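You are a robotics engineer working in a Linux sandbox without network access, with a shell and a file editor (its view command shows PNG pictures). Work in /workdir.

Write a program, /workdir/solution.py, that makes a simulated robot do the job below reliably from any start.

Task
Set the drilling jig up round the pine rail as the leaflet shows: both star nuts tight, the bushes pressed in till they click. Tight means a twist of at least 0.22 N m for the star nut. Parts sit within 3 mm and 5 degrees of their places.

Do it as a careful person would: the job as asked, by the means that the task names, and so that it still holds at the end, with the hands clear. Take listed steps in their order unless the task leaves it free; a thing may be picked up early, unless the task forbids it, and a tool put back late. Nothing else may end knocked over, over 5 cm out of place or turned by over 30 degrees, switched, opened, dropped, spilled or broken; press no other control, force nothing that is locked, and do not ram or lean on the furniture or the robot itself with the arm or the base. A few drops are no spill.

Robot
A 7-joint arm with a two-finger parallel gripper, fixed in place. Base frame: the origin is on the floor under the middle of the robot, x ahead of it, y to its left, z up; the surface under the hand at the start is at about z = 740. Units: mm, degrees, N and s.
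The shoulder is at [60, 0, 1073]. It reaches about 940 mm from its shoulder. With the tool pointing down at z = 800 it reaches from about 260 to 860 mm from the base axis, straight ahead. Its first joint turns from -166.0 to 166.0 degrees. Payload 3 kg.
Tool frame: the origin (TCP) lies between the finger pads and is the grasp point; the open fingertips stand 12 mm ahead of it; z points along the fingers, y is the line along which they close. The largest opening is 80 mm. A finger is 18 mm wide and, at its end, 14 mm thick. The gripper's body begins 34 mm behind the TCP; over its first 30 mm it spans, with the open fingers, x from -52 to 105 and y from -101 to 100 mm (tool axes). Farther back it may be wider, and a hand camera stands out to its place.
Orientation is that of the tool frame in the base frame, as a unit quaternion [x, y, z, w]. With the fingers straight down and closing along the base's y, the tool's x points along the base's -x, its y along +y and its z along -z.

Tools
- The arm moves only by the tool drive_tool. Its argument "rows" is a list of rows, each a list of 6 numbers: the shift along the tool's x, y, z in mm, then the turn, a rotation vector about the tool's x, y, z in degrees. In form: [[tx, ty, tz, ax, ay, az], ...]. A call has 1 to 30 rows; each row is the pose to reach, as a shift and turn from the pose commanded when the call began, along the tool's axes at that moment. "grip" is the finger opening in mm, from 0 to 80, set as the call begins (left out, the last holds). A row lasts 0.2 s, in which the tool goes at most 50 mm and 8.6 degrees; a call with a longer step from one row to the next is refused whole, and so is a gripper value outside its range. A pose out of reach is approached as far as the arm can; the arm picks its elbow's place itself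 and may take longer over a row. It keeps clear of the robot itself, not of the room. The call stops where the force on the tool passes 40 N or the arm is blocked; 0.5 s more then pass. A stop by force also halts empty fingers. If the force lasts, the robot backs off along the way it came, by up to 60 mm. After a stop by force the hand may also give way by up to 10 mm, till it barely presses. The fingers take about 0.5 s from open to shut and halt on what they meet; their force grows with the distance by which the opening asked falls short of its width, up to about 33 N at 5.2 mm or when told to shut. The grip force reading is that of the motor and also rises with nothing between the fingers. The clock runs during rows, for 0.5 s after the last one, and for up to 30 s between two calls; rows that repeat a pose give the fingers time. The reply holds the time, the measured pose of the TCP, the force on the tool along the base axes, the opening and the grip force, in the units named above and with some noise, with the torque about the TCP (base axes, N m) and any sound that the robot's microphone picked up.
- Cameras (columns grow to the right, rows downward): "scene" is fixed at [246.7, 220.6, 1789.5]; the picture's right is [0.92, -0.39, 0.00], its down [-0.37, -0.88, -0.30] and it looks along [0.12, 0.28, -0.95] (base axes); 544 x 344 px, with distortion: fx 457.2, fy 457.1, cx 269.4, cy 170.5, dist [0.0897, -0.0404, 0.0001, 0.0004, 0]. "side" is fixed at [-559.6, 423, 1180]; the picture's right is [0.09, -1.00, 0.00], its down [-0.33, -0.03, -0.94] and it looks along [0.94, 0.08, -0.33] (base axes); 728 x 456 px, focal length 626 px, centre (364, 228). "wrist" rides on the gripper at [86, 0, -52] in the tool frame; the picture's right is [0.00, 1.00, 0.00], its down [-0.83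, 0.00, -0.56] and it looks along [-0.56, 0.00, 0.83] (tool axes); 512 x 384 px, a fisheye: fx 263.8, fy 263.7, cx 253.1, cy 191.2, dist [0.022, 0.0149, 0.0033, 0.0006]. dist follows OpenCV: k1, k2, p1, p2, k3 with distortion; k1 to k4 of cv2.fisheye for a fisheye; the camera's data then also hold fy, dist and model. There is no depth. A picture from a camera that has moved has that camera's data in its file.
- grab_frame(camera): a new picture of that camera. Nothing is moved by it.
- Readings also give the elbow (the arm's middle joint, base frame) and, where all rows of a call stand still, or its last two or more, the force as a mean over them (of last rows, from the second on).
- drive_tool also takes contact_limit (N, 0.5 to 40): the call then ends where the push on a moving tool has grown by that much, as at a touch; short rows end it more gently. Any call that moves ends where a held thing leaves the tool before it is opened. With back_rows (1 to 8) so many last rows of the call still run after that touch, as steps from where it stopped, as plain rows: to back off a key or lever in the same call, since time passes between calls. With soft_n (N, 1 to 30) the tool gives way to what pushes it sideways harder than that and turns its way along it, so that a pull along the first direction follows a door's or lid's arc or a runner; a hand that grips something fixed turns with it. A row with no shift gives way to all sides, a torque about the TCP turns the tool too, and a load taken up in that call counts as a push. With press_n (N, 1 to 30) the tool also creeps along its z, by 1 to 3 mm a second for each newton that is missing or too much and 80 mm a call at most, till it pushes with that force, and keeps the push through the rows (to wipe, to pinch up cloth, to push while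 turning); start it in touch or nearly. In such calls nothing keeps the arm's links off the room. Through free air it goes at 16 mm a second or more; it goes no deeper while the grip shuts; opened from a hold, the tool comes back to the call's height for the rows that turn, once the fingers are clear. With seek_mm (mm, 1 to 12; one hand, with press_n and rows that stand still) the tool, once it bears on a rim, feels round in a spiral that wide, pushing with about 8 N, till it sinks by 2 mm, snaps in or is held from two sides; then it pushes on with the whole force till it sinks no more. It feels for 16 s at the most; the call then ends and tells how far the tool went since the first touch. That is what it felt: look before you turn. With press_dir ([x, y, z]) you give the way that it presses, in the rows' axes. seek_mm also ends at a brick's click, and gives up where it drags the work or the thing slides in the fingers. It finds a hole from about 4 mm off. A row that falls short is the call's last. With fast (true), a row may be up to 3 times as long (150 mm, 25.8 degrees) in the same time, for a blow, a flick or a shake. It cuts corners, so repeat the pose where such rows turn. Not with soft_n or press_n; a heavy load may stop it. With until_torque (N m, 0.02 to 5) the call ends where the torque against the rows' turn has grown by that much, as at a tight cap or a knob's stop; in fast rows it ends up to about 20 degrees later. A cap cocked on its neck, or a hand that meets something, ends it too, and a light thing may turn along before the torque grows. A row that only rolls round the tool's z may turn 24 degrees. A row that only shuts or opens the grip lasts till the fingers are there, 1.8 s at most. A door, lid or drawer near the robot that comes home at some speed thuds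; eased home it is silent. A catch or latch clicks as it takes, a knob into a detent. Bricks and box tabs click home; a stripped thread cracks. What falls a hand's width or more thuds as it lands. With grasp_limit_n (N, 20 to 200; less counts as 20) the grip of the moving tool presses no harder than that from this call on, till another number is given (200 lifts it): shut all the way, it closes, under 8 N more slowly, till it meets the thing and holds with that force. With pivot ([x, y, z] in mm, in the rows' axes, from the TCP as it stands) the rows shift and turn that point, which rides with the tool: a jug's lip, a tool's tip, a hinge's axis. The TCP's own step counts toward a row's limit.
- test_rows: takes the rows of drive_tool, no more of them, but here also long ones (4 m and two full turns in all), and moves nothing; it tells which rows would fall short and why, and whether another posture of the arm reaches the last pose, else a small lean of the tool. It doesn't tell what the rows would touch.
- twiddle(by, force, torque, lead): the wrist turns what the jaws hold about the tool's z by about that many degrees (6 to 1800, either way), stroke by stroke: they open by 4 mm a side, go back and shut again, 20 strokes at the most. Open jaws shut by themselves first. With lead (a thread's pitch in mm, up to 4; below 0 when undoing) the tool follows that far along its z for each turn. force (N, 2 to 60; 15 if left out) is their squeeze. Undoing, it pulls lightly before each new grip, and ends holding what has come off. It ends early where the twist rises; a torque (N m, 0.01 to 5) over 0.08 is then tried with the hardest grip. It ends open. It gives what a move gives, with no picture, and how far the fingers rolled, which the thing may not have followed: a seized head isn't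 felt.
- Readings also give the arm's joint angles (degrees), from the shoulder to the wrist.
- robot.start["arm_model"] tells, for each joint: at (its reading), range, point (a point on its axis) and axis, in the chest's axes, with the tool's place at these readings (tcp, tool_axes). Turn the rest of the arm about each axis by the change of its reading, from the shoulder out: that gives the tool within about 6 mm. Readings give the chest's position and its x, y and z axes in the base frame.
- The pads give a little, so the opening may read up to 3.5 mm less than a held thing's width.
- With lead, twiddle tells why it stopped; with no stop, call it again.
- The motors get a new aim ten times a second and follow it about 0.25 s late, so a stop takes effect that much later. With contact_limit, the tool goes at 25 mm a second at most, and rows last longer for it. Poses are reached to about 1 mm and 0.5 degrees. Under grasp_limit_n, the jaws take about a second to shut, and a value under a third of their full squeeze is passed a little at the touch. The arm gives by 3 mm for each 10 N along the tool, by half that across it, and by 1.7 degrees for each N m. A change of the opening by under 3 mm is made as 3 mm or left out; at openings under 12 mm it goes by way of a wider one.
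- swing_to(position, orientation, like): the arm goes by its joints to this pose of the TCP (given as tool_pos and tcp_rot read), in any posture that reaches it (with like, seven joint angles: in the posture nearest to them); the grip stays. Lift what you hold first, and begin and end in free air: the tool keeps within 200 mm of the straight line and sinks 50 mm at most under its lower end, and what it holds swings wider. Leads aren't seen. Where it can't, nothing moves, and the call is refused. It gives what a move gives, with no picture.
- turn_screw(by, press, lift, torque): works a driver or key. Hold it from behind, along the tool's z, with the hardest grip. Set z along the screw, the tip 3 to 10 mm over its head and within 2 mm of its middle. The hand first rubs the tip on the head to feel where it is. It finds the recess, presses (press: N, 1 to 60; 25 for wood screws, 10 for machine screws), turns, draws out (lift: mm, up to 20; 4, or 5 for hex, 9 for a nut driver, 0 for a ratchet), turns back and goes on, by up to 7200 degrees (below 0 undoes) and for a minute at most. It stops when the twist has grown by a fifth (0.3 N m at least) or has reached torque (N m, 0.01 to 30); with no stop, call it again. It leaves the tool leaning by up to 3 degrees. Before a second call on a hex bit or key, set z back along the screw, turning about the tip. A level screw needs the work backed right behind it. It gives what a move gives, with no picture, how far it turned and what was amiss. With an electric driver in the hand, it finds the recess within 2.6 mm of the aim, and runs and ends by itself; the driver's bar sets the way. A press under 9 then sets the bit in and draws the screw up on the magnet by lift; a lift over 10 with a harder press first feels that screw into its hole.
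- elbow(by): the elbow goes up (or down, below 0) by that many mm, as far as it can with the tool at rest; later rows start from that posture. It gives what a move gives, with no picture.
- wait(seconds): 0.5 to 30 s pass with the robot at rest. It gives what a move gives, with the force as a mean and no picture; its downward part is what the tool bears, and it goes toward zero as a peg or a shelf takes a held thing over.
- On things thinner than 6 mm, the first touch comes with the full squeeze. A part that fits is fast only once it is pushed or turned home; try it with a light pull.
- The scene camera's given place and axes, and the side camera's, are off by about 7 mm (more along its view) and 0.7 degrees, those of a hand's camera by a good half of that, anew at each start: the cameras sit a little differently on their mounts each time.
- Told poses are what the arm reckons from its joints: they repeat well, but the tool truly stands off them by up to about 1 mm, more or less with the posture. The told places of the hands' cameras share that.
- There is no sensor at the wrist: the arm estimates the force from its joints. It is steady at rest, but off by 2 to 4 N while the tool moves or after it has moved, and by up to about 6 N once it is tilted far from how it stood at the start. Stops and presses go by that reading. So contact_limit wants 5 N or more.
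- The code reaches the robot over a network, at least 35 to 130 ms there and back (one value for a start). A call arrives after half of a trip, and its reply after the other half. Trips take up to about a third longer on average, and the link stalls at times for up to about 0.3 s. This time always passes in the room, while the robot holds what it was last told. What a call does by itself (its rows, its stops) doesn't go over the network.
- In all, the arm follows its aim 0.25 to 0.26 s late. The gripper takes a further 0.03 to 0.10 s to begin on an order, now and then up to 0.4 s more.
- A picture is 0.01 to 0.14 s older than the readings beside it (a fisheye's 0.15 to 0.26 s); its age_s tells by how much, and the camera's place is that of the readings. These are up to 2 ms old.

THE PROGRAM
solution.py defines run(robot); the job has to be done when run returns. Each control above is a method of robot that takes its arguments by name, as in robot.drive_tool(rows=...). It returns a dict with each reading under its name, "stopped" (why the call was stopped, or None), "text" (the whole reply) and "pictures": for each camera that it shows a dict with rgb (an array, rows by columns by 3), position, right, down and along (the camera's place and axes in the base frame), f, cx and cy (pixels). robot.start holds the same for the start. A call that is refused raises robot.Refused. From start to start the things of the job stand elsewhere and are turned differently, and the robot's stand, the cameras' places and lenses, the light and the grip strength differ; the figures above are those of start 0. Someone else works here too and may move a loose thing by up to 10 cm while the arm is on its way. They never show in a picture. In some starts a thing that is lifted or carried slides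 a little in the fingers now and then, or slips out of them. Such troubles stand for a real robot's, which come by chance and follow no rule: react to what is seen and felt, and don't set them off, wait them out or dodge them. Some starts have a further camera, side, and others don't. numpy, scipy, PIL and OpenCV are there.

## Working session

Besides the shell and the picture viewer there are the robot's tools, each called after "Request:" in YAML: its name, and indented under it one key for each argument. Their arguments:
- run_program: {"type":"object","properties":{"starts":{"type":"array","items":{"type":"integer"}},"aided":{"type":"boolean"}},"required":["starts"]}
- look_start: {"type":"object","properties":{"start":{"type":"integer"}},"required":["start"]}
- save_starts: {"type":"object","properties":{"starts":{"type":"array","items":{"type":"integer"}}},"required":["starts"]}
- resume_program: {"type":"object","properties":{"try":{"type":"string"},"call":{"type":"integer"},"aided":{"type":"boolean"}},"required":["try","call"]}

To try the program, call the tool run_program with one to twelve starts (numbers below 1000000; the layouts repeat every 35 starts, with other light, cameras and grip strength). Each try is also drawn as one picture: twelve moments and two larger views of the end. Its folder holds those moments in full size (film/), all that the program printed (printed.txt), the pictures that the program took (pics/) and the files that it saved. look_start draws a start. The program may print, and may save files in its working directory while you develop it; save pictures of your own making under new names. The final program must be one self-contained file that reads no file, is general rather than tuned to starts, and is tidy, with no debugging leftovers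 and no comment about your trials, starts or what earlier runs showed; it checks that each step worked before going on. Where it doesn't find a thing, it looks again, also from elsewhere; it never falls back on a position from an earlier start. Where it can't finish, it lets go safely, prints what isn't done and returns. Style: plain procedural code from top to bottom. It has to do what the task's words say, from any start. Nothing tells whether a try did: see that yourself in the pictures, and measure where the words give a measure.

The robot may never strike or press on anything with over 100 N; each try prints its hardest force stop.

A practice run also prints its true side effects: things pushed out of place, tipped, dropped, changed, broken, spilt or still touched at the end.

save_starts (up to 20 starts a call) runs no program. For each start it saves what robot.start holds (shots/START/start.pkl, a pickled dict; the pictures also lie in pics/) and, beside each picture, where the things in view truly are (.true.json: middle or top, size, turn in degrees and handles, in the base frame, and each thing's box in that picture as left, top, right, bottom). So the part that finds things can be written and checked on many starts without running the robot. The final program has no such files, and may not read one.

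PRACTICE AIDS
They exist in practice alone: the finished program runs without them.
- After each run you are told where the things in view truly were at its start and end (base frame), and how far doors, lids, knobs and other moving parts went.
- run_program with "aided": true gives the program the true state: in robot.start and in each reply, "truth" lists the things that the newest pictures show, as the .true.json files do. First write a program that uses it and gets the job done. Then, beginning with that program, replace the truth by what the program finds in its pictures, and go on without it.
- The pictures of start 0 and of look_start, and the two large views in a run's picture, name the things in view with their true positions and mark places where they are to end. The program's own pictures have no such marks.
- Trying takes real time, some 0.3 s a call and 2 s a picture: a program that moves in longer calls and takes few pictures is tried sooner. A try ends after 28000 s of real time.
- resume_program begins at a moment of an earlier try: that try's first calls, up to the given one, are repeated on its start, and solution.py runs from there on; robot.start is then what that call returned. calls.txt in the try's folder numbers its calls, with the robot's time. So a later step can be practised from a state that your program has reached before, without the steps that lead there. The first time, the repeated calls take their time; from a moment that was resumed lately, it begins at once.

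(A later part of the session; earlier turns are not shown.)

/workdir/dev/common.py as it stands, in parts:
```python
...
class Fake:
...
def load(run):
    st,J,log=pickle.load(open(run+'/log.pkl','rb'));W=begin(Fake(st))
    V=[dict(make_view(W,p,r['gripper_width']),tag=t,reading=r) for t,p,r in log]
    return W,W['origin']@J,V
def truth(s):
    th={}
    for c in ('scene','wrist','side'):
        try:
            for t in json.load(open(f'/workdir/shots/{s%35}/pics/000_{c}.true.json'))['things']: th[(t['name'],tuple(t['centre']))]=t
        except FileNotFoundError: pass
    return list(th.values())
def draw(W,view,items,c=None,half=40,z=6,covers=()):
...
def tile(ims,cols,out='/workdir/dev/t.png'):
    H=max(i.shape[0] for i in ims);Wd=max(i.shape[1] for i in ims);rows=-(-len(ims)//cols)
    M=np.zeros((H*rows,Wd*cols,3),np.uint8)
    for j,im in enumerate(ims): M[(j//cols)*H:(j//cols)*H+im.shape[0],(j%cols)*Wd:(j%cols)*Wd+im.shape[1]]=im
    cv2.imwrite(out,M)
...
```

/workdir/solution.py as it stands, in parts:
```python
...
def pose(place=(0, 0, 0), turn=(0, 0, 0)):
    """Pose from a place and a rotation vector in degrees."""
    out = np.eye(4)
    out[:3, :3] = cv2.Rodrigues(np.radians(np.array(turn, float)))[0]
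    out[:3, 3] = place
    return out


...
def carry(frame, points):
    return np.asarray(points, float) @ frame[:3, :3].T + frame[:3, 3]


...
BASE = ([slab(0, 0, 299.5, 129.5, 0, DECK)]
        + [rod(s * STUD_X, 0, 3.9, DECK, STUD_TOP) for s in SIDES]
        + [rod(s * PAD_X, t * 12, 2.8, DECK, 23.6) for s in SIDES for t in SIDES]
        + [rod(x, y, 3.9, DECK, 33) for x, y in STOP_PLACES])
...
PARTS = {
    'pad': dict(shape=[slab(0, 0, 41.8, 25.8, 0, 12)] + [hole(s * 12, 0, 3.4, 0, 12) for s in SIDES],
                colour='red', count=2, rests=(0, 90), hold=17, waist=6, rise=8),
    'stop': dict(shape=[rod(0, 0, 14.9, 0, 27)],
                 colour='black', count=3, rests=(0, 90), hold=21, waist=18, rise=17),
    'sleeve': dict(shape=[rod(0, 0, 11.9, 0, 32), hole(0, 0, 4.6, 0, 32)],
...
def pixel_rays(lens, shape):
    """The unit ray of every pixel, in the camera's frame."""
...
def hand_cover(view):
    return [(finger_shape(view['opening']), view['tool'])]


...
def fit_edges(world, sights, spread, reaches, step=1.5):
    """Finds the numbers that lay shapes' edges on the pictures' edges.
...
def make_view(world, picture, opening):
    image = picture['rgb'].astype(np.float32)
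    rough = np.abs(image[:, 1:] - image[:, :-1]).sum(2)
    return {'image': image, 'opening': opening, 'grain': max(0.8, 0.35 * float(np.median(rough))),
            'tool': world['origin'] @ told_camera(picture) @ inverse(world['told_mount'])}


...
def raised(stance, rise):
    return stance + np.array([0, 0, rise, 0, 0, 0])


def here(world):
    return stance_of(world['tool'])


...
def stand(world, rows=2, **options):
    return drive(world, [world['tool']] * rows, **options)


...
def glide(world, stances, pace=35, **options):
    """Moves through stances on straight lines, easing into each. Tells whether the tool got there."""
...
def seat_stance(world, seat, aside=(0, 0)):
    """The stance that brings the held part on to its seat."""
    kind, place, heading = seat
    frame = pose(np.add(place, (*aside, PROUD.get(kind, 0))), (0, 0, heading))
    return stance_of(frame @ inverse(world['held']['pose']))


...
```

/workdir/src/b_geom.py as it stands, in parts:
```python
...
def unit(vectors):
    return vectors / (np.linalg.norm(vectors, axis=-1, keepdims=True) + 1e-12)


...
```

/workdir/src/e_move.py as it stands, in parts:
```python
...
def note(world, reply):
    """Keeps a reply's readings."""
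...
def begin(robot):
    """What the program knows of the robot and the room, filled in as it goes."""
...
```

```bash
cd /workdir && cut -c1-190 runs/019_start4/trace.txt; cut -c1-700 runs/019_start2/trace.txt
```

```text
[26 39s] calibrate: share 0.92 mount [85.5, -1.7, -58.8] z0 739.8
[26 39s] find_leaflet: [-74.0, 241.0] -2
[26 39s] take_stock: True stop[-358.7, 73.0, 13.5] up1.00 yaw0 s0.96; stop[180.5, 249.6, 13.5] up1.00 yaw0 s0.97; bush[385.8, 104.0, 11.5] up1.00 yaw0 s0.92; sleeve[-257.1, -159.5, 16.0] up1
[35 60s] measure_hold: True d[0.2, -0.0, -0.0] turn[-0.1, -0.5, 0.1] open 25.0
[36 61s] pick_up: pad[-181.1, 106.7, 6.0] up1.00 yaw174 s0.99 -> [-181.5, 107.1, 17.0, -186.7, 0.0, 0.0] direct=True m7 cost 1
[38 66s] measure_hold: True d[0.3, -0.1, -0.3] turn[-0.0, 1.0, -0.0] open 25.0
[43 72s] insert: True off [-0.0, 1.0, 4.5, 0.1, 0.1, 0.3]
[47 77s] seated: pad True [-0.4, 0.1, 0.6] tilt 0.3
[56 91s] measure_hold: True d[-0.7, -0.1, -0.1] turn[0.0, -0.3, -0.0] open 41.2
[57]   drive_tool stopped in row 5: the held thing left the tool; the commanded pose is now the measured one 
[59 97s] pick_up: pad[-263.8, 184.4, 6.0] up1.00 yaw-139 s0.91 FAILED
[61 99s] search: pad[-265.6, 182.7, 6.0] up1.00 yaw41 s0.98
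[70 112s] measure_hold: True d[-1.4, -0.0, 0.2] turn[0.0, 0.0, -0.0] open 41.2
[71 114s] pick_up: pad[-265.6, 182.7, 6.0] up1.00 yaw41 s0.98 -> [-261.3, 176.7, 17.5, -229.4, 30.0, 0.0] direct=False m7 cost 132
[75 124s] put_down: [-340.5, -139.4, 80.1, -222.2, 30.5, -0.1]
[85 139s] measure_hold: True d[1.9, -0.0, -0.1] turn[-0.0, 0.0, -0.0] open 25.0
[86 140s] pick_up: pad[-346.4, -133.5, 9.6] up1.00 yaw48 s0.70 -> [-348.1, -135.6, 17.0, -132.2, 0.0, 0.0] direct=True m7 cost 3
[88 147s] measure_hold: True d[0.3, -0.0, 3.6] turn[0.0, -2.4, -0.0] open 24.6
[95 153s] measure_hold: True d[0.0, -0.0, -0.0] turn[0.0, 0.1, 0.0] open 24.6
[100 159s] insert: True off [-0.1, 1.1, 0.3, 0.0, 0.1, 0.0]
[104 165s] seated: pad True [-0.5, 0.5, 0.6] tilt 0.1
[113 177s] measure_hold: True d[-1.9, -0.2, 0.2] turn[-0.0, -0.9, -0.0] open 29.4
[114 179s] pick_up: stop[110.8, -167.5, 13.5] up1.00 yaw0 s0.98 -> [110.3, -166.0, 21.0, 90.1, 0.0, 0.0] direct=True m7 cost 2
[116 182s] measure_hold: True d[0.0, 0.0, -0.0] turn[-0.1, -0.1, -0.0] open 29.4
[122]   drive_tool stopped in row 2: it sank and bears again, or is held from two sides; the commanded pose i 
[122 195s] insert: True off [0.1, 2.0, -0.5, -360.0, 0.2, -0.1]
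[126 199s] seated: stop True [-0.6, 0.5, -0.6] tilt 0.3
[135 212s] measure_hold: True d[-0.5, 0.0, -0.1] turn[-0.1, 0.4, 0.0] open 29.0
[136 214s] pick_up: stop[-360.4, 73.8, 13.5] up1.00 yaw0 s0.96 -> [-359.7, 74.8, 21.0, 150.1, 20.0, 0.0] direct=False m7 cost 116
[140 223s] put_down: [-341.1, -140.2, 81.6, -222.4, 20.3, 0.1]
[149 234s] measure_hold: True d[-0.9, 0.0, 0.2] turn[-0.0, -0.9, 0.0] open 29.0
[150 235s] pick_up: stop[-341.5, -139.8, 14.1] up1.00 yaw138 s0.70 -> [-341.4, -140.7, 21.0, 135.0, 0.0, 0.0] direct=True m7 cost 2
[152 240s] measure_hold: True d[-0.0, -0.0, 0.0] turn[-0.1, -0.3, -0.0] open 29.0
[158]   drive_tool stopped in row 2: it sank and bears again, or is held from two sides; the commanded pose i 
[158 249s] insert: True off [-0.0, 1.8, -0.3, 0.1, 0.8, -0.1]
[162 254s] seated: stop True [-0.3, 0.7, -0.5] tilt 0.2
[172 267s] measure_hold: True d[-1.3, -0.1, 1.0] turn[0.0, 3.1, -0.0] open 29.0
[173 268s] pick_up: stop[180.5, 249.6, 13.5] up1.00 yaw0 s0.97 -> [180.5, 249.6, 23.9, 135.0, 30.0, 0.0] direct=False m7 cost 137
[177 279s] put_down: [359.5, 19.6, 83.5, 70.7, 32.1, 0.1]
[186 291s] measure_hold: True d[-1.5, -0.0, 0.2] turn[-0.0, -1.0, -0.0] open 29.2
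[187 293s] pick_up: stop[360.3, 22.5, 13.6] up1.00 yaw71 s0.70 -> [359.2, 19.1, 21.0, 135.1, 0.0, 0.0] direct=True m7 cost 3
[189 297s] measure_hold: True d[0.0, -0.0, -0.0] turn[-0.0, -0.2, -0.0] open 29.2
[194 304s] insert: True off [0.6, 2.2, -0.0, -359.9, 0.5, 0.2]
[198 309s] seated: stop True [-0.0, 0.6, -0.9] tilt 0.1
[207 321s] measure_hold: True d[-0.2, -0.1, -0.1] turn[0.0, -0.8, -0.0] open 22.8
[208 323s] pick_up: sleeve[-254.8, -158.8, 16.0] up1.00 yaw0 s0.95 -> [-254.9, -159.1, 27.0, 165.0, 0.0, 0.0] direct=True m7 cost 0
[210 327s] measure_hold: True d[-0.1, -0.1, -0.0] turn[-0.0, -0.2, 0.0] open 22.8
[216]   drive_tool stopped in row 2: it sank and bears again, or is held from two sides; the commanded pose i 
[216 344s] insert: True off [-0.3, 1.1, 0.1, 359.6, -0.1, -0.1]
[220 348s] seated: sleeve True [-0.4, 0.1, 0.5] tilt 0.3
[230 361s] measure_hold: True d[-0.3, -0.0, -0.1] turn[-0.0, -0.9, -0.0] open 23.2
[231 363s] pick_up: sleeve[-412.5, -25.1, 16.0] up1.00 yaw0 s0.97 -> [-411.2, -24.4, 27.0, 165.0, 0.0, 0.0] direct=True m7 cost 1
[233 368s] measure_hold: True d[-0.5, 0.0, 0.0] turn[-0.1, -0.1, -0.0] open 23.0
[235 374s] insert: True off [0.1, 1.0, 0.0, 0.5, 0.3, -0.3]
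[239 379s] seated: sleeve True [0.3, 0.1, -0.6] tilt 0.1
[248 391s] measure_hold: True d[-0.5, -0.2, -0.0] turn[-0.0, 0.1, 0.1] open 44.4
[249 393s] pick_up: rail[-271.3, 13.3, 10.0] up1.00 yaw72 s1.01 -> [-281.2, -16.5, 17.0, 72.5, 0.0, 0.0] direct=True m7 cost 14
[251 398s] measure_hold: True d[0.2, 0.0, 0.0] turn[0.0, 0.2, -0.0] open 44.4
[255 420s] insert: True off [1.8, 1.2, 0.0, 1.3, 0.2, -0.0]
[259 425s] seated: rail True [0.4, -0.3, 0.1] tilt 0.4
[268 436s] measure_hold: True d[0.6, -0.1, -0.3] turn[-0.0, 0.2, 0.1] open 39.6
[269 437s] pick_up: plate[0.2, 123.1, 19.0] up1.00 yaw180 s1.01 -> [-0.0, 123.2, 27.5, -180.1, 0.0, 0.0] direct=True m7 cost 2
[271 440s] measure_hold: True d[0.1, 0.0, 0.1] turn[0.0, 0.1, -0.0] open 39.6
[277]   drive_tool stopped in row 2: it sank and bears again, or is held from two sides; the commanded pose i 
[277 453s] insert: True off [0.2, 1.4, 0.2, -0.1, -0.1, 0.1]
[281 457s] seated: plate True [-0.5, 0.5, 0.1] tilt 0.0
[290 468s] measure_hold: True d[-0.2, 0.0, 0.2] turn[0.0, 0.4, -0.0] open 35.2
[291 470s] pick_up: nut[16.6, -131.9, 14.0] up1.00 yaw7 s0.97 -> [17.1, -131.9, 26.0, 186.6, 0.0, 0.0] direct=True m7 cost 3
[293 474s] measure_hold: True d[-0.2, -0.0, 0.1] turn[0.1, 0.7, 0.0] open 35.2
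[295 477s] insert: True off [0.4, 1.5, -0.2, 359.9, -0.1, 0.0]
[322 667s] tighten: True [-112.7, 0.1, 83.7, -258.1, -0.1, -0.1]
[326 672s] seated: nut True [-0.1, -0.1, -0.3] tilt 0.0
[333 682s] measure_hold: True d[-0.9, -0.0, 0.2] turn[-0.1, -0.3, 0.0] open 35.2
[334 684s] pick_up: nut[282.9, 110.4, 14.0] up1.00 yaw17 s0.97 -> [282.2, 110.7, 26.0, 76.9, 0.0, 0.0] direct=True m7 cost 2
[336 687s] measure_hold: True d[-0.5, -0.0, 0.2] turn[-0.0, 1.0, 0.0] open 35.2
[341 693s] insert: True off [0.1, 1.3, -0.4, 0.1, 0.3, -0.1]
[365 881s] tighten: True [113.3, -0.1, 84.3, -258.6, -0.1, 0.1]
[369 885s] seated: nut True [-0.2, -0.1, -0.1] tilt 0.1
[378 897s] measure_hold: True d[-1.2, -0.1, 0.1] turn[-0.1, -0.7, 0.0] open 23.2
[379 899s] pick_up: bush[385.7, 105.0, 11.5] up1.00 yaw0 s0.98 -> [384.8, 104.5, 23.0, 90.0, 0.0, 0.0] direct=True m7 cost 3
[381 904s] measure_hold: True d[0.2, 0.0, -0.2] turn[0.0, -0.4, 0.0] open 23.2
[387]   drive_tool stopped in row 2: it sank and bears again, or is held from two sides; the commanded pose i 
[387 916s] insert: True off [-0.7, 1.4, -0.4, 0.2, -0.3, 0.5]
[391 920s] seated: bush True [-0.4, 0.3, 2.2] tilt 0.7
[402]   drive_tool  snap
[403 934s] press_home: True
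[405 935s] seated: bush True [-0.4, 0.2, 0.6] tilt 0.7
[415 952s] measure_hold: True d[-0.6, 0.4, -0.2] turn[-0.0, -0.1, -0.0] open 22.4
[416 954s] pick_up: bush[167.1, -30.5, 11.8] up0.00 yaw-3 s0.92 -> [168.7, -30.7, 22.4, -0.7, -20.0, -0.0] direct=False m2 cost 250
[420 966s] put_down: [359.8, 40.0, 82.7, -198.7, -19.9, -0.0]
[430 981s] measure_hold: True d[1.0, 0.1, -1.8] turn[0.0, -0.5, 0.0] open 22.8
[431 983s] pick_up: bush[359.4, 39.7, 12.0] up0.00 yaw162 s0.70 -> [360.9, 43.1, 16.6, -108.5, 30.0, 0.0] direct=False m7 cost 139
[432]   drive_tool stopped in row 20: the held thing left the tool; the commanded pose is now the measured on 
[432 987s] travel: SHORT of [360.0, 0.0, 53.3, 70.1, -45.0, 0.0] at [360.3, 20.8, 50.6, -204.8, -9.8, 0.0]
[434 992s] put_down: [360.2, 20.5, 110.4, -204.7, -9.8, 0.0]
[436 995s] search: bush[396.7, 7.6, 11.5] up-1.00 yaw0 s0.90
[446 1009s] measure_hold: True d[-1.0, -0.3, -0.1] turn[-0.1, -0.5, 0.0] open 23.0
[447 1010s] pick_up: bush[396.7, 7.6, 11.5] up-1.00 yaw0 s0.90 -> [398.0, 8.9, 16.6, 45.0, 30.0, 0.0] direct=False m7 cost 204
[451 1021s] put_down: [359.6, -20.0, 75.8, 69.5, -45.0, 0.1]
[462 1034s] measure_hold: True d[-0.5, -0.0, -0.2] turn[-0.0, 0.1, -0.0] open 22.8
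[463 1036s] pick_up: bush[358.9, -24.4, 14.0] up-0.27 yaw70 s0.70 -> [351.8, -24.2, 16.6, 67.1, 30.0, 0.0] direct=False m7 cost 125
[467 1045s] put_down: [359.6, 0.0, 79.6, 70.0, -44.9, 0.3]
[479 1064s] measure_hold: True d[0.0, -0.0, -0.1] turn[-0.0, -0.8, -0.0] open 23.0
[480 1065s] pick_up: bush[359.2, -2.3, 12.5] up0.97 yaw-20 s0.70 -> [359.5, -0.7, 23.0, 135.0, 0.0, 0.0] direct=True m7 cost 3
[482 1072s] measure_hold: True d[1.3, -0.1, 1.3] turn[0.0, 2.9, -0.0] open 22.8
[488]   drive_tool stopped in row 2: it sank and bears again, or is held from two sides; the commanded pose i 
[488 1083s] insert: True off [-0.7, 1.0, 0.7, -0.0, 0.3, -0.8]
[492 1087s] seated: bush True [0.1, 0.8, 1.2] tilt 0.6
[502]   drive_tool  snap
[503 1100s] press_home: True
[505 1102s] seated: bush True [0.1, 0.4, -0.1] tilt 0.5
cpu 30
[25 37s] calibrate: share 0.94 mount [90.5, 1.2, -54.1] z0 739.7
[25 37s] find_leaflet: [-11.0, 266.0] 1
[25 37s] take_stock: True sleeve[-409.3, -2.6, 16.0] up1.00 yaw0 s0.92; rail[-331.9, -147.8, 10.0] up1.00 yaw101 s1.00; stop[371.0, 176.2, 13.5] up1.00 yaw0 s0.93; pad[33.7, 161.1, 6.0] up1.00 yaw-178 s0.77; nut[286.7, 101.4, 14.0] up1.00 yaw5 s0.96; sleeve[-26.4, 174.1, 16.0] up1.00 yaw0 s0.81; bush[103.1, 230.9, 11.5] up1.00 yaw0 s0.99; nut[52.9, -190.4, 14.0] up1.00 yaw-18 s0.96; stop[284.6, -224.6, 13.5] up1.00 yaw0 s0.89; stop[-177.8, 94.1, 13.5] up1.00 yaw0 s0.99; plate[-0.7, 123.2, 19.0] up1.00 yaw180 s1.00; pad[-194.9, -220.5, 6.0] up1.00 yaw-147 s0.91; bush[191.5, 93.0, 11.5] up1.00 yaw0 s0.98
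[34 58s] measure_hold: True d[-1.6, -0.0, -0.4] turn[-0.0, -0.7, -0.0] open 25.1
[35 59s] pick_up: pad[-194.9, -220.5, 6.0] up1.00 yaw-147 s0.91 -> [-191.9, -219.9, 17.0, -146.6, 0.0, 0.0] direct=True m7 cost 3
[37 65s] measure_hold: True d[0.5, 0.0, -0.5] turn[-0.0, 0.6, 0.0] open 25.1
[42 71s] insert: True off [0.0, 0.6, 4.4, 0.3, 0.1, 0.1]
[46 76s] seated: pad True [0.2, -0.2, 0.3] tilt 0.2
[48 79s] pick_up: pad[33.7, 161.1, 6.0] up1.00 yaw-178 s0.77 FAILED
[50 82s] search: pad[32.8, 160.9, 6.0] up1.00 yaw-178 s0.96
[52 85s] pick_up: pad[32.8, 160.9, 6.0] up1.00 yaw-178 s0.96 FAILED
[54 87s] search: pad[32.9, 160.6, 6.0] up1.00 yaw-178 s0.98
[67 106s] search: pad[32.7, 161.0, 6.0] up1.00 yaw-179 s0.77
[81 129s] search: pad[33.7, 160.1, 6.0] up1.00 yaw-178 s0.76
[83 136s] pick_up: pad[33.7, 160.1, 6.0] up1.00 yaw-178 s0.76 FAILED
[85 138s] search: pad[32.9, 160.5, 6.0] up1.00 yaw-178 s0.97
[87 141s] pick_up: pad[32.9, 160.5, 6.0] up1.00 yaw-178 s0.97 FAILED
[89 144s] search: pad[32.8, 160.7, 6.0] up1.00 yaw-178 s0.99
[91 147s] pick_up: pad[32.8, 160.7, 6.0] up1.00 yaw-178 s0.99 FAILED
[93 150s] search: pad[33.1, 161.4, 6.0] up1.00 yaw-178 s0.93
[95 152s] pick_up: pad[33.1, 161.4, 6.0] up1.00 yaw-178 s0.93 FAILED
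[97 155s] search: pad[32.6, 160.3, 6.0] up1.00 yaw-178 s0.98
[99 158s] pick_up: pad[32.6, 160.3, 6.0] up1.00 yaw-178 s0.98 FAILED
[101 161s] search: pad[32.5, 160.6, 6.0] up1.00 yaw-178 s0.95
[103 164s] pick_up: pad[32.5, 160.6, 6.0] up1.00 yaw-178 s0.95 FAILED
[105 166s] search: pad[32.6, 160.4, 6.0] up1.00 yaw-178 s0.94
[107 169s] pick_up: pad[32.6, 160.4, 6.0] up1.00 yaw-178 s0.94 FAILED
[109 172s] search: pad[33.0, 161.0, 6.0] up1.00 yaw-178 s0.96
[111 175s] pick_up: pad[33.0, 161.0, 6.0] up1.00 yaw-178 s0.96 FAILED
cpu 30
```

```bash
cd /workdir && cat > dev/rp.py <<'E'
exec(open('/workdir/dev/common.py').read())
import copy,os,inspect
class Done(BaseException): pass
class Replay:
    class Refused(Exception): pass
    def __init__(s,start,log): s.start=start;s.log=log;s.i=0
    def __getattr__(s,name):
        def call(**k):
            if s.i>=len(s.log): raise Done()
            n,kk,r=s.log[s.i];s.i+=1
            assert n==name,(s.i,n,name)
            return r
        return call
def snaps(run):
    """state at each look of a logged run, replayed with that run's own code"""
    run=glob.glob(f'/workdir/runs/{run}*')[0] if not os.path.isdir(run) else run
    start,log=pickle.load(open(run+'/replay.pkl','rb'))
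    if not os.path.exists(run+'/snaps.pkl'):
        G={'print':lambda *a:None};exec(open(run+'/solution.py').read(),G);R=Replay(start,log);S=[];look0=G['look']
        def look(world):
            v=look0(world)
            st=inspect.stack(0);fn=[f.function for f in st[1:9] if f.function!='g']
            seat=next((f.frame.f_locals['seat'] for f in st if 'seat' in f.frame.f_locals),None)
            w={k:(x if k in('bare','top','ours','arm','lens','fixed') else copy.deepcopy(x)) for k,x in world.items() if k not in('robot','rays','reading')}
            S.append(dict(i=R.i,fn=fn,seat=seat,w=w));return v
        G['look']=look
        try: G['run'](R)
        except Done: pass
        pickle.dump(S,open(run+'/snaps.pkl','wb'))
    S=pickle.load(open(run+'/snaps.pkl','rb'));rays=None
    for s in S:
        w=s['w'];r=log[s['i']-1][2];p=r['pictures']['wrist']
        if rays is None: rays=pixel_rays(w['lens'],p['rgb'].shape)
        w['rays']=rays;w['reading']=next(l[2] for l in log[s['i']-1::-1]+[(0,0,start)] if 'tool_pos' in l[2]);w['robot']=Fake(start)
        s['view']=make_view(w,p,w['opening'])
    return S,log
E
cat > dev/q1.py <<'E'
exec(open('/workdir/dev/rp.py').read())
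import re
for run in sys.argv[1:]:
    S,log=snaps(run)
    offs=[(int(m[1]),eval(m[2])) for m in re.finditer(r'\[(\d+) \d+s\] insert: True off (\[.*\])',open(glob.glob(f'runs/{run}*')[0]+'/trace.txt').read())]
    print(run)
    for s in S:
        if s['fn'][:2]!=['measure_hold','insert']: continue
        W,v=s['w'],s['view'];k=W['held']['kind']
        cov=hand_cover(v)+[(PARTS[k]['shape'],v['tool']@W['held']['pose'])]+[(PARTS[t['kind']]['shape'],t['pose']) for t in W['fitted']]
        out=[]
        for spread in ([2,2,0.01,.01],[2,2,2,.5]):
            n,sh,c=fit_edges(W,[(v,BASE,lambda n:pose(n[:3],(0,0,n[3])),cov)],spread,[6,4,3,2,2],2)
            d=carry(pose(n[:3],(0,0,n[3])),s['seat'][1])-s['seat'][1]
            out.append(f"{d.round(1)} {n[3]:.2f} sh{sh:.2f} n{c}")
        print(s['i'],k,*out,'off',next((o[:2] for i,o in offs if i>s['i']),None))
E
time python3 dev/q1.py 019_start4 019_start0 019_start24
```

```text
019_start4
38 pad [-0.3  0.4  0. ] 0.00 sh0.93 n545 [-0.1  0.4  0.3] 0.10 sh0.97 n542 off [-0.0, 1.0]
88 pad [-0.2  0.6  0. ] 0.00 sh0.88 n503 [-0.2  0.4  0.7] 0.10 sh0.96 n500 off [-0.1, 1.1]
95 pad [-0.2  0.5  0. ] 0.00 sh0.94 n516 [-0.3  0.5  0.4] 0.06 sh0.97 n515 off [-0.1, 1.1]
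116 stop [-0.3  0.5  0. ] 0.00 sh0.95 n368 [-0.2  0.4  0.3] 0.07 sh0.97 n366 off [0.1, 2.0]
152 stop [-0.5  0.4 -0. ] 0.00 sh0.95 n301 [-0.4  0.5 -0.1] 0.08 sh0.95 n302 off [-0.0, 1.8]
189 stop [0.5 0.1 0. ] 0.00 sh0.86 n613 [0.6 0.  0.2] 0.06 sh0.89 n613 off [0.6, 2.2]
210 sleeve [ 0.1  0.1 -0. ] -0.00 sh0.97 n460 [ 0.   0.2 -0.3] 0.01 sh0.97 n462 off [-0.3, 1.1]
233 sleeve [-0.   0.4 -0. ] 0.00 sh0.96 n449 [-0.   0.5 -0.2] -0.00 sh0.96 n449 off [0.1, 1.0]
251 rail [ 0.2 -0.   0. ] -0.00 sh0.99 n186 [0.2 0.1 0.2] -0.09 sh0.99 n185 off [1.8, 1.2]
271 plate [ 0.2 -0.1 -0. ] 0.00 sh0.97 n146 [ 0.1 -0.1 -0.1] -0.01 sh0.97 n146 off [0.2, 1.4]
293 nut [ 0.3  0.3 -0. ] -0.00 sh0.93 n400 [ 0.   0.5 -1.1] -0.03 sh0.94 n324 off [0.4, 1.5]
336 nut [-0.2  0.  -0. ] -0.00 sh0.78 n401 [-0.1  0.1 -0.5] -0.02 sh0.79 n400 off [0.1, 1.3]
381 bush [-0.  -0.2 -0. ] 0.00 sh0.98 n173 [-0.1 -0.2 -0.1] 0.01 sh0.98 n173 off [-0.7, 1.4]
482 bush [-0.3  0.7  0. ] -0.00 sh0.81 n172 [ 0.4  0.4 -0.3] -0.59 sh0.99 n171 off [-0.7, 1.0]
019_start0
39 pad [0.7 0.6 0. ] 0.00 sh0.97 n513 [0.8 0.5 0.5] 0.07 sh0.98 n509 off [1.2, 0.1]
46 pad [0.8 0.5 0. ] 0.00 sh0.94 n492 [1.  0.3 0.5] 0.07 sh0.96 n491 off [1.2, 0.1]
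53 pad [0.8 0.6 0. ] 0.00 sh0.95 n500 [0.9 0.4 0.4] 0.03 sh0.97 n500 off [1.2, 0.1]
74 pad [ 1.2 -0.2  0. ] 0.00 sh0.88 n524 [ 0.9 -0.4  1. ] 0.07 sh0.96 n519 off [1.3, -0.5]
80 pad [ 1.  -0.1  0. ] 0.00 sh0.92 n490 [ 0.9 -0.3  1. ] 0.11 sh0.92 n490 off [1.3, -0.5]
87 pad [ 1.  -0.1  0. ] 0.00 sh0.91 n495 [ 0.9 -0.3  1. ] 0.12 sh0.93 n490 off [1.3, -0.5]
94 pad [ 1.2 -0.1  0. ] 0.00 sh0.83 n490 [ 1.  -0.4  1.2] 0.12 sh0.88 n487 off [1.3, -0.5]
115 stop [0.7 0.5 0. ] 0.00 sh0.94 n358 [1.  0.2 0.3] 0.07 sh0.97 n356 off [1.4, 1.3]
138 stop [ 1.1 -0.3  0. ] -0.00 sh0.94 n320 [ 0.7 -0.7  0.5] -0.03 sh0.92 n321 off [1.3, 1.0]
171 stop [0.3 0.3 0. ] 0.00 sh0.74 n632 [ 0.  -0.2  1.2] -0.07 sh0.93 n628 off [1.2, 1.2]
192 sleeve [ 0.9  0.5 -0. ] 0.00 sh0.98 n415 [ 0.9  0.6 -0.5] 0.06 sh0.98 n416 off [1.3, 1.0]
214 sleeve [ 0.4 -0.6  0. ] 0.00 sh0.95 n465 [ 0.4 -0.6  0.2] -0.06 sh0.86 n467 off [1.0, 0.2]
235 rail [ 1.  -0.3  0. ] -0.00 sh0.88 n157 [ 1.  -0.1  0.6] -0.00 sh0.93 n182 off [1.4, 0.6]
257 plate [-0.   0.1 -0. ] 0.00 sh0.99 n154 [-0.   0.1 -0.3] 0.16 sh0.99 n154 off [2.0, 1.1]
279 nut [ 1.2  0.6 -0. ] 0.00 sh0.96 n304 [ 1.1  0.5 -0.1] 0.11 sh0.97 n305 off [1.5, 1.5]
319 nut [ 0.7 -0.7 -0. ] 0.00 sh0.97 n333 [ 0.8 -0.5 -0.5] 0.14 sh0.96 n333 off [1.0, 0.3]
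355 bush [ 1.1  0.3 -0. ] 0.00 sh1.00 n165 [ 0.7  0.2 -0.2] 0.21 sh0.99 n166 off [0.7, 1.5]
391 bush [ 0.5  0.5 -0. ] -0.00 sh0.72 n169 [ 1.1  0.2 -0.9] -0.56 sh0.99 n166 off [1.3, -0.3]
019_start24
36 pad [-0.1 -0.3  0. ] 0.00 sh0.95 n555 [ 0.  -0.4 -0.1] 0.15 sh0.98 n558 off [0.4, 0.2]
55 pad [0.1 0.  0. ] 0.00 sh0.94 n510 [-0.  -0.2  0.9] 0.13 sh0.96 n507 off [0.3, -0.3]
76 stop [ 0.3 -0.1 -0. ] 0.00 sh0.97 n392 [ 0.2  0.  -0.3] 0.11 sh0.98 n394 off [0.1, 1.1]
98 stop [-0.2 -0.4 -0. ] -0.00 sh0.93 n329 [ 0.  -0.3 -0.3] 0.10 sh0.98 n331 off [0.6, 0.5]
119 stop [-0.3 -0.  -0. ] -0.00 sh0.88 n649 [-0.4 -0.1 -0. ] -0.04 sh0.88 n649 off [0.6, 1.0]
140 sleeve [ 0.3 -0.1 -0. ] 0.00 sh0.98 n453 [ 0.2  0.  -0.9] 0.14 sh0.99 n456 off [0.2, 0.1]
158 sleeve [ 0.1 -0.3 -0. ] 0.00 sh0.98 n463 [ 0.1 -0.1 -0.3] 0.13 sh0.98 n462 off [0.6, 0.3]
177 rail [-0.   0.5 -0. ] 0.00 sh0.91 n204 [ 0.   0.1 -0.3] 0.23 sh0.95 n202 off [0.0, 0.5]
198 plate [-0.   0.1 -0. ] 0.00 sh0.99 n151 [ 0.  -0.  -0.4] 0.17 sh0.97 n151 off [0.0, 0.3]
220 nut [ 0.6  0.1 -0. ] 0.00 sh0.96 n319 [ 0.3  0.2 -1.2] 0.10 sh0.97 n321 off [0.3, 0.3]
260 nut [ 0.1 -0.3 -0. ] 0.00 sh0.97 n331 [ 0.2 -0.1 -0.7] 0.11 sh0.96 n331 off [0.5, 0.3]
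298 bush [-0.2  0.2 -0. ] 0.00 sh1.00 n173 [-0.9  0.1 -0.6] 0.16 sh1.00 n171 off [-0.2, 0.2]
329 bush [-1.  -0.2 -0. ] 0.00 sh0.88 n176 [-0.3 -0.4 -0.7] 0.12 sh0.98 n178 off [0.2, 0.0]
real	1m11.455s
user	1m11.158s
sys	0m2.040s
```

```bash
cd /workdir && cat > dev/q2.py <<'E'
exec(open('/workdir/dev/rp.py').read())
np.set_printoptions(suppress=True,linewidth=200)
run=sys.argv[1];S,log=snaps(run)
for s in S:
    if s['fn'][:2]!=['measure_hold','insert']: continue
    if len(sys.argv)>2 and s['seat'][0] not in sys.argv[2:]: continue
    W=s['w'];W['heard']='';print(s['i'],s['seat'][:2])
    for n,k,r in log[s['i']:s['i']+8]:
        if n!='drive_tool' or 'grip' in k: break
        before=W['tool'];goal=before@pose(k['rows'][-1][:3],k['rows'][-1][3:]);note(W,r)
        F=W['origin'][:3,:3]@r['ft_force']
        print('   ',len(k['rows']),[x for x in k if x!='rows'],(goal[:3,3]-s['seat'][1]).round(1),'->',(W['tool'][:3,3]-s['seat'][1]).round(1),'F',F.round(1),(r['stopped'] or '')[:50])
E
python3 dev/q2.py 019_start4 stop sleeve plate nut | head -60; python3 - <<'E'
exec(open('/workdir/dev/common.py').read())
print({t['name']:(t['size'],t['foot_top_z']) for t in truth(0)})
E
```

```text
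116 ('stop', (-62.0, 38.3, 16.0))
    3 [] [-0.1 -1.8 43.2] -> [-0.1 -2.1 44.1] F [0.4 1.7 0.3] 
    2 [] [-0.1 -1.9 43.4] -> [ 0.5 -1.3 43. ] F [-0.5  3.  -0.9] 
    2 [] [ 0.  -1.7 43.1] -> [-0.8 -1.8 43.2] F [ 2.2  2.5 -1. ] 
    2 [] [-0.3 -1.8 43.2] -> [-0.  -2.3 42.8] F [2.3 2.8 0.1] 
    10 ['contact_limit'] [-0.1 -1.8 20.2] -> [ 0.1  0.1 30.6] F [-0.6  4.9 -0.6] stopped in row 7: the force on the tool changed by
    2 ['press_n', 'seek_mm', 'press_dir'] [ 0.1  0.1 30.6] -> [-0.1  0.2 20.7] F [0.9 1.6 1.1] stopped in row 2: it sank and bears again, or is h
152 ('stop', (62.0, 38.3, 16.0))
    3 [] [-0.  -0.7 43.3] -> [ 0.4 -1.  42.8] F [-1.3  2.6 -0.6] 
    2 [] [ 0.1 -0.8 43.2] -> [-0.3 -0.4 43.9] F [-0.7  2.  -0.5] 
    2 [] [-0.1 -0.6 43.5] -> [-0.2 -0.5 43.3] F [-0.9  2.6 -2.7] 
    2 [] [-0.1 -0.6 43.3] -> [-0.3 -0.3 43.3] F [ 0.2  3.6 -1.4] 
    10 ['contact_limit'] [-0.  -0.7 20.3] -> [-0.3  0.5 37.5] F [ 0.1  4.6 -0.8] stopped in row 5: the force on the tool changed by
    2 ['press_n', 'seek_mm', 'press_dir'] [-0.3  0.5 37.5] -> [-0.1  1.1 21. ] F [0.5 0.5 0.6] stopped in row 2: it sank and bears again, or is h
189 ('stop', (0.0, -38.3, 16.0))
    3 [] [-0.  -1.2 43.6] -> [-0.1 -1.2 43.7] F [2.  2.9 0.8] 
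    2 [] [-0.  -1.2 43.6] -> [-0.1 -1.2 43.8] F [2.1 2.8 0.7] 
    2 [] [-0.  -1.2 43.7] -> [-0.1 -1.2 43.7] F [1.3 2.1 0.5] 
    2 [] [-0.  -1.2 43.6] -> [ 0.  -1.2 43.7] F [0.1 3.1 0.3] 
    10 ['contact_limit'] [-0.  -1.2 20.6] -> [ 0.5  1.  21.6] F [-0.1  5.8  0. ] 
210 ('sleeve', (-113.0, 0, 16.0))
    4 [] [-0.1 -0.2 86.1] -> [-0.  -0.8 85.8] F [ 1.6  2.5 -1.3] 
    2 [] [-0.1 -0.4 86. ] -> [-0.  -0.7 86.1] F [ 1.7  2.4 -1.3] 
    2 [] [-0.1 -0.3 86.1] -> [ 0.3  0.4 85.7] F [ 1.6  2.5 -1.5] 
    2 [] [ 0. -0. 86.] -> [ 0.1 -0.8 86.8] F [ 2.1  2.1 -1.9] 
    23 ['contact_limit'] [-0.1 -0.2 26.1] -> [-0.1  0.  80. ] F [0.8 3.5 0.7] stopped in row 5: the force on the tool changed by
    2 ['press_n', 'seek_mm', 'press_dir'] [-0.1  0.  80. ] -> [-0.4  0.9 27.2] F [-0.1  1.1 -0.3] stopped in row 2: it sank and bears again, or is h
233 ('sleeve', (113.0, 0, 16.0))
    3 [] [-0.1 -0.6 85.5] -> [ 0.1 -0.7 85.6] F [-0.   2.4  0.4] 
    23 ['contact_limit'] [-0.1 -0.6 25.5] -> [ 0.1  0.4 26.6] F [-0.2  6.4  1.2] 
271 ('plate', (0, 0, 48))
    3 [] [-0.5 -0.1 40.4] -> [-0.6  0.1 39.8] F [ 0.3  2.5 -3.7] 
    2 [] [-0.5 -0.  40.2] -> [-0.8  0.1 40.1] F [ 1.3  2.6 -3.3] 
    2 [] [-0.6 -0.  40.3] -> [-0.6  0.3 40.3] F [ 1.4  1.6 -1.3] 
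    2 [] [-0.6  0.  40.4] -> [-0.5  0.3 40.3] F [ 0.8  1.1 -1.6] 
    12 ['contact_limit'] [-0.5 -0.1 12.4] -> [-0.2  0.3 31. ] F [-0.   3.  -4.3] stopped in row 5: the force on the tool changed by
    2 ['press_n', 'seek_mm', 'press_dir'] [-0.2  0.3 31. ] -> [-0.3  1.3 13.6] F [1.5 1.2 0.5] stopped in row 2: it sank and bears again, or is h
293 ('nut', (-113.0, 0, 58))
    3 [] [ 0.  -0.2 43.8] -> [ 0.3 -0.1 43.7] F [ 0.6  1.8 -0.1] 
    6 ['contact_limit'] [ 0.  -0.2 32.8] -> [ 0.4  1.3 33.6] F [-0.1  3.9 -0.3] stopped in row 6: the force on the tool changed by
336 ('nut', (113.0, 0, 58))
    3 [] [-0.1 -1.4 43.6] -> [-0.4 -1.8 42.8] F [-0.2  1.3 -0.1] 
    2 [] [-0.2 -1.6 43.3] -> [-0.2 -1.8 43.9] F [ 0.3  0.8 -1. ] 
    2 [] [-0.1 -1.5 43.7] -> [ 0.3 -0.9 43.7] F [-0.1  0.2 -0.5] 
    2 [] [ 0.  -1.3 43.6] -> [-0.2 -2.  43.6] F [-0.6  1.6 -0.7] 
    6 ['contact_limit'] [-0.1 -1.4 32.6] -> [ 0.1 -0.1 33.2] F [-0.5  3.2  0.1] stopped in row 6: the force on the tool changed by
{'rest pad': ([26.0, 42.0, 12.0], [740.0, 752.0]), 'round locating stop': ([30.0, 30.0, 27.0], [740.0, 767.0]), 'pine rail blank': ([200.0, 45.0, 20.0], [740.0, 760.0]), 'spacer sleeve': ([24.0, 24.0, 32.0], [740.0, 772.0]), 'drill plate': ([260.0, 40.0, 10.0], [754.0, 764.0]), 'drill bush': ([24.0, 24.0, 23.0], [740.0, 763.0]), 'star nut': ([40.0, 36.0, 28.0], [740.0, 768.0])}
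```

```bash
cd /workdir && cat > dev/q3.py <<'E'
exec(open('/workdir/dev/rp.py').read())
np.set_printoptions(suppress=True,linewidth=200)
for run in sys.argv[1:]:
    start,log=pickle.load(open(glob.glob(f'runs/{run}*')[0]+'/replay.pkl','rb'))
    W=begin(Fake(start));prev='';out={}
    for n,k,r in log:
        if 'tool_pos' not in r: continue
        before=W['tool'];note(W,r)
        if n!='drive_tool': prev='other';continue
        goal=before@pose(k['rows'][-1][:3],k['rows'][-1][3:]);d=goal[:3,3]-before[:3,3];e=W['tool'][:3,3]-goal[:3,3]
        rad=unit(np.r_[goal[:2,3]-W['shoulder'][:2],0]);tan=np.cross([0,0,1],rad)
        lat=np.linalg.norm(d[:2])
        kind='down' if d[2]<-3 and lat<3 else 'up' if d[2]>3 and lat<3 else 'small' if np.linalg.norm(d)<3 else 'other'
        if kind=='down' and not r['stopped']:
            out.setdefault((prev,'contact_limit' in k),[]).append([e@rad,e@tan,e[2]])
        prev=kind
    print(run)
    for key,v in out.items(): print('  ',key,len(v),np.mean(v,0).round(2),np.std(v,0).round(2))
E
python3 dev/q3.py 019_start4 019_start0 019_start24
```

```text
019_start4
   ('other', False) 32 [ 0.01  0.07 -0.04] [0.37 0.4  0.4 ]
   ('down', True) 21 [ 0.04 -0.08  0.14] [0.38 0.42 0.48]
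   ('small', True) 3 [ 1.01 -0.46  0.39] [0.71 0.47 0.49]
   ('up', False) 1 [-0.32 -0.61 -0.01] [0. 0. 0.]
   ('small', False) 2 [0.1  0.74 0.24] [0.12 0.05 0.05]
   ('other', True) 5 [-0.22  0.12  0.09] [0.07 0.33 0.46]
   ('down', False) 1 [0.3  0.56 0.1 ] [0. 0. 0.]
019_start0
   ('other', False) 24 [ 0.02  0.07 -0.06] [0.36 0.38 0.38]
   ('down', True) 12 [-0.2  -0.19  0.1 ] [0.22 0.39 0.37]
   ('small', True) 4 [ 0.25 -1.04  0.56] [0.52 0.44 0.37]
   ('up', False) 2 [-0.02 -0.03 -0.01] [0.37 0.14 0.  ]
   ('other', True) 3 [ 0.06 -0.02  0.55] [0.26 0.37 0.32]
   ('small', False) 3 [ 0.46 -0.19 -0.31] [0.09 0.42 0.14]
019_start24
   ('other', False) 25 [ 0.14 -0.01  0.08] [0.39 0.34 0.37]
   ('down', True) 14 [-0.06  0.03  0.05] [0.35 0.26 0.31]
   ('small', False) 3 [-0.13 -0.09  0.12] [0.68 0.08 0.26]
   ('small', True) 6 [ 0.25 -0.35  0.54] [0.29 0.2  0.58]
   ('up', False) 2 [ 0.49 -0.08  0.39] [0.01 0.51 0.  ]
```

```bash
cd /workdir && cat > dev/exp.sh <<'E'
#!/bin/sh
# usage: exp.sh TRY CALL FILE : builds a solution.py that resumes from the snapshot at that call and runs FILE's experiment(world)
cd /workdir
cat src/*.py > solution.py
cat >> solution.py <<X

def run(robot):
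    import pickle
    s=[s for s in pickle.load(open('/workdir/runs/$1/snaps.pkl','rb')) if s['i']==$2][0]
    start,log=pickle.load(open('/workdir/runs/$1/replay.pkl','rb'))
    world=begin(type('R',(),{'start':start})());world.update(s['w']);world['robot']=robot;robot.start=start
    note(world,robot.wait(seconds=0.5))
    globals()['SEAT']=s['seat']
    experiment(world)
X
cat $3 dev/tail.py >> solution.py
E
chmod +x dev/exp.sh
cat > dev/e1.py <<'E'

def experiment(world):
    st=seat_stance(world,SEAT);print(SEAT,st.round(2))
    glide(world,[raised(st,58)],pace=3);print('above',here(world).round(2))
    glide(world,[raised(st,30)],pace=3,contact_limit=6);print(here(world).round(2),world['reading']['stopped'])
    if world['reading']['stopped']: stand(world, press_n=10, seek_mm=2.5)
    for z in (30,):
        glide(world,[np.r_[here(world)[:2],st[2]+z,st[3:]]],pace=3)
        cmd=np.zeros(3)
        for d in [(1.5,0),(3,0),(0,0),(-1.5,0),(-3,0),(0,0),(0,1.5),(0,3),(0,0),(0,-1.5),(0,-3),(0,0)]:
            d=np.r_[d,0];row=world['tool'][:3,:3].T@(d-cmd);cmd=d
            r=note(world,world['robot'].drive_tool(rows=[[*map(float,row),0,0,0]]*4))
            print(d[:2],(here(world)-st).round(2),(world['origin'][:3,:3]@r['ft_force']).round(1))
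E
dev/exp.sh 019_start4 210 dev/e1.py; sed -n 208,212p runs/019_start4/calls.txt
```

```text
208 322.8 s drive_tool
209 327.0 s drive_tool
210 327.1 s grab_frame
211 328.5 s drive_tool
212 329.4 s drive_tool
```

Request:
resume_program:
  try: "019_start4"
  call: 210

```text
start 4: the program ran to its end; ended at 363 s after 17 calls; force stops 0; side effects: jig spacer2 is still touched; picture: runs/020_start4/film.png
truly, at the start (base frame, mm): rest pad middle [320.0, 724.0, 746.0], turned -142.0 degrees; rest pad middle [316.0, 837.0, 746.0], turned -97.0 degrees; round locating stop middle [333.0, 326.0, 753.0], turned 116.0 degrees; round locating stop middle [677.0, 569.0, 753.0], turned -28.0 degrees; round locating stop middle [171.0, 828.0, 753.0], turned -25.0 degrees; pine rail blank middle [189.0, 722.0, 750.0], turned 28.0 degrees; spacer sleeve middle [64.0, 794.0, 756.0], turned 150.0 degrees; spacer sleeve middle [80.0, 589.0, 756.0], turned 129.0 degrees; drill plate middle [460.0, 608.0, 759.0], turned -45.0 degrees; drill bush middle [470.0, 380.0, 752.0], turned 134.0 degrees; drill bush middle [719.0, 322.0, 751.0], turned 115.0 degrees; star nut middle [291.0, 416.0, 754.0], turned -158.0 degrees; star nut middle [650.0, 399.0, 754.0], turned 32.0 degrees
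truly, at the end (base frame, mm): rest pad middle [328.0, 565.0, 762.0], turned 135.0 degrees; rest pad middle [416.0, 477.0, 762.0], turned 135.0 degrees; round locating stop middle [356.0, 592.0, 769.0], turned 116.0 degrees; round locating stop middle [345.0, 494.0, 769.0], turned -139.0 degrees; round locating stop middle [443.0, 504.0, 769.0], turned -81.0 degrees; pine rail blank middle [189.0, 722.0, 750.0], turned 28.0 degrees; spacer sleeve middle [64.0, 794.0, 756.0], turned 150.0 degrees; spacer sleeve middle [292.0, 602.0, 801.0], turned 54.0 degrees; drill plate middle [460.0, 608.0, 759.0], turned -45.0 degrees; drill bush middle [470.0, 380.0, 752.0], turned 134.0 degrees; drill bush middle [719.0, 322.0, 751.0], turned 115.0 degrees; star nut middle [291.0, 416.0, 754.0], turned -158.0 degrees; star nut middle [650.0, 399.0, 754.0], turned 32.0 degrees; jig leaflet middle [561.0, 808.0, 873.0], turned -48.0 degrees; lock ring middle [42.0, 944.0, 748.0], turned -45.0 degrees; thumb nut middle [-27.0, 885.0, 747.0], turned -45.0 degrees
('sleeve', (-113.0, 0, 16.0), 90) [-1.1304e+02 -1.7000e-01  4.3130e+01 -2.7000e+02 -5.3000e-01  1.9000e-01]
above [-112.51   -1.16  101.49   89.6    -0.42    0.17]
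[-1.1294e+02  1.2000e-01  9.5990e+01  8.9600e+01 -2.1000e-01  9.0000e-02] stopped in row 5: the force on the tool changed by as much as was asked; the commanded pose now lies on the row's line, as far along as the tool got
[1.5 0. ] [ 5.2000e-01  1.5600e+00  3.0070e+01  3.5975e+02 -1.0000e-01  7.0000e-02] [-1.1 -0.7 -2.7]
[3 0] [ 7.4000e-01  1.4900e+00  2.9870e+01  3.5985e+02 -1.0000e-01  7.0000e-02] [-2.8 -1.1 -2.9]
[0 0] [-4.0000e-02  1.7000e+00  2.9570e+01  3.5975e+02 -1.5000e-01 -3.0000e-02] [ 1.4 -0.6 -4.2]
[-1.5  0. ] [-3.2000e-01  1.4100e+00  2.9770e+01  3.5964e+02 -1.9000e-01 -1.4000e-01] [ 4.5 -0.8 -3.6]
[-3  0] [-3.2000e-01  1.4100e+00  2.9670e+01  3.5964e+02 -1.3000e-01 -2.9000e-01] [ 6.8 -1.5 -2.9]
[0 0] [-2.5000e-01  1.4900e+00  2.9570e+01  3.5975e+02 -1.9000e-01 -1.4000e-01] [ 3.  -1.1 -3.9]
[0.  1.5] [-4.0000e-02  1.7000e+00  2.9370e+01  3.5975e+02 -3.0000e-01 -1.0000e-01] [ 2.1 -2.6 -3.2]
[0 3] [-4.0000e-02  1.8400e+00  2.9270e+01  3.5985e+02 -4.5000e-01 -1.6000e-01] [ 3.2 -8.4 -3.1]
[0 0] [-4.0000e-02  1.7000e+00  2.9470e+01  3.5975e+02 -1.9000e-01 -1.4000e-01] [ 2.2 -0.5 -4.9]
[ 0.  -1.5] [-1.8000e-01  9.9000e-01  2.9670e+01  3.5975e+02  6.0000e-02 -1.2000e-01] [ 2.5  4.  -2.7]
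[ 0 -3] [ 2.4000e-01  7.1000e-01  2.9570e+01  3.5975e+02  2.1000e-01 -6.0000e-02] [ 3.1  6.8 -3.6]
[0 0] [-2.5000e-01  1.4900e+00  2.9470e+01  3.5975e+02 -1.5000e-01 -3.0000e-02] [ 2.  -0.1 -2. ]
```

```bash
cd /workdir && cat > dev/q4.py <<'E'
exec(open('/workdir/dev/rp.py').read())
S,log=snaps('019_start4');ims=[]
for s in S:
    if s['i'] not in (210,271,381,116): continue
    W,v=s['w'],s['view'];k=W['held']['kind'];F=v['tool']@W['held']['pose']
    cov=hand_cover(v)+[(PARTS[k]['shape'],F)]+[(PARTS[t['kind']]['shape'],t['pose']) for t in W['fitted']]
    c={'sleeve':(-113,0,76),'plate':(113,0,75),'bush':(-70,0,66),'stop':(-62,38,42)}[k]
    im=draw(W,v,[(BASE,np.eye(4))],c,half=62,z=5,covers=cov)
    im2=draw(W,v,[(PARTS[k]['shape'],F)]+([(PARTS['plate']['shape'],pose((0,0,48)))] if k=='bush' else []),c,half=62,z=5)
    ims.append(np.where(np.all(im2==(0,0,255),2)[...,None]|np.all(im2==(0,255,0),2)[...,None],im2,im))
tile(ims,2)
E
python3 dev/q4.py
```

```text
(no output)
```

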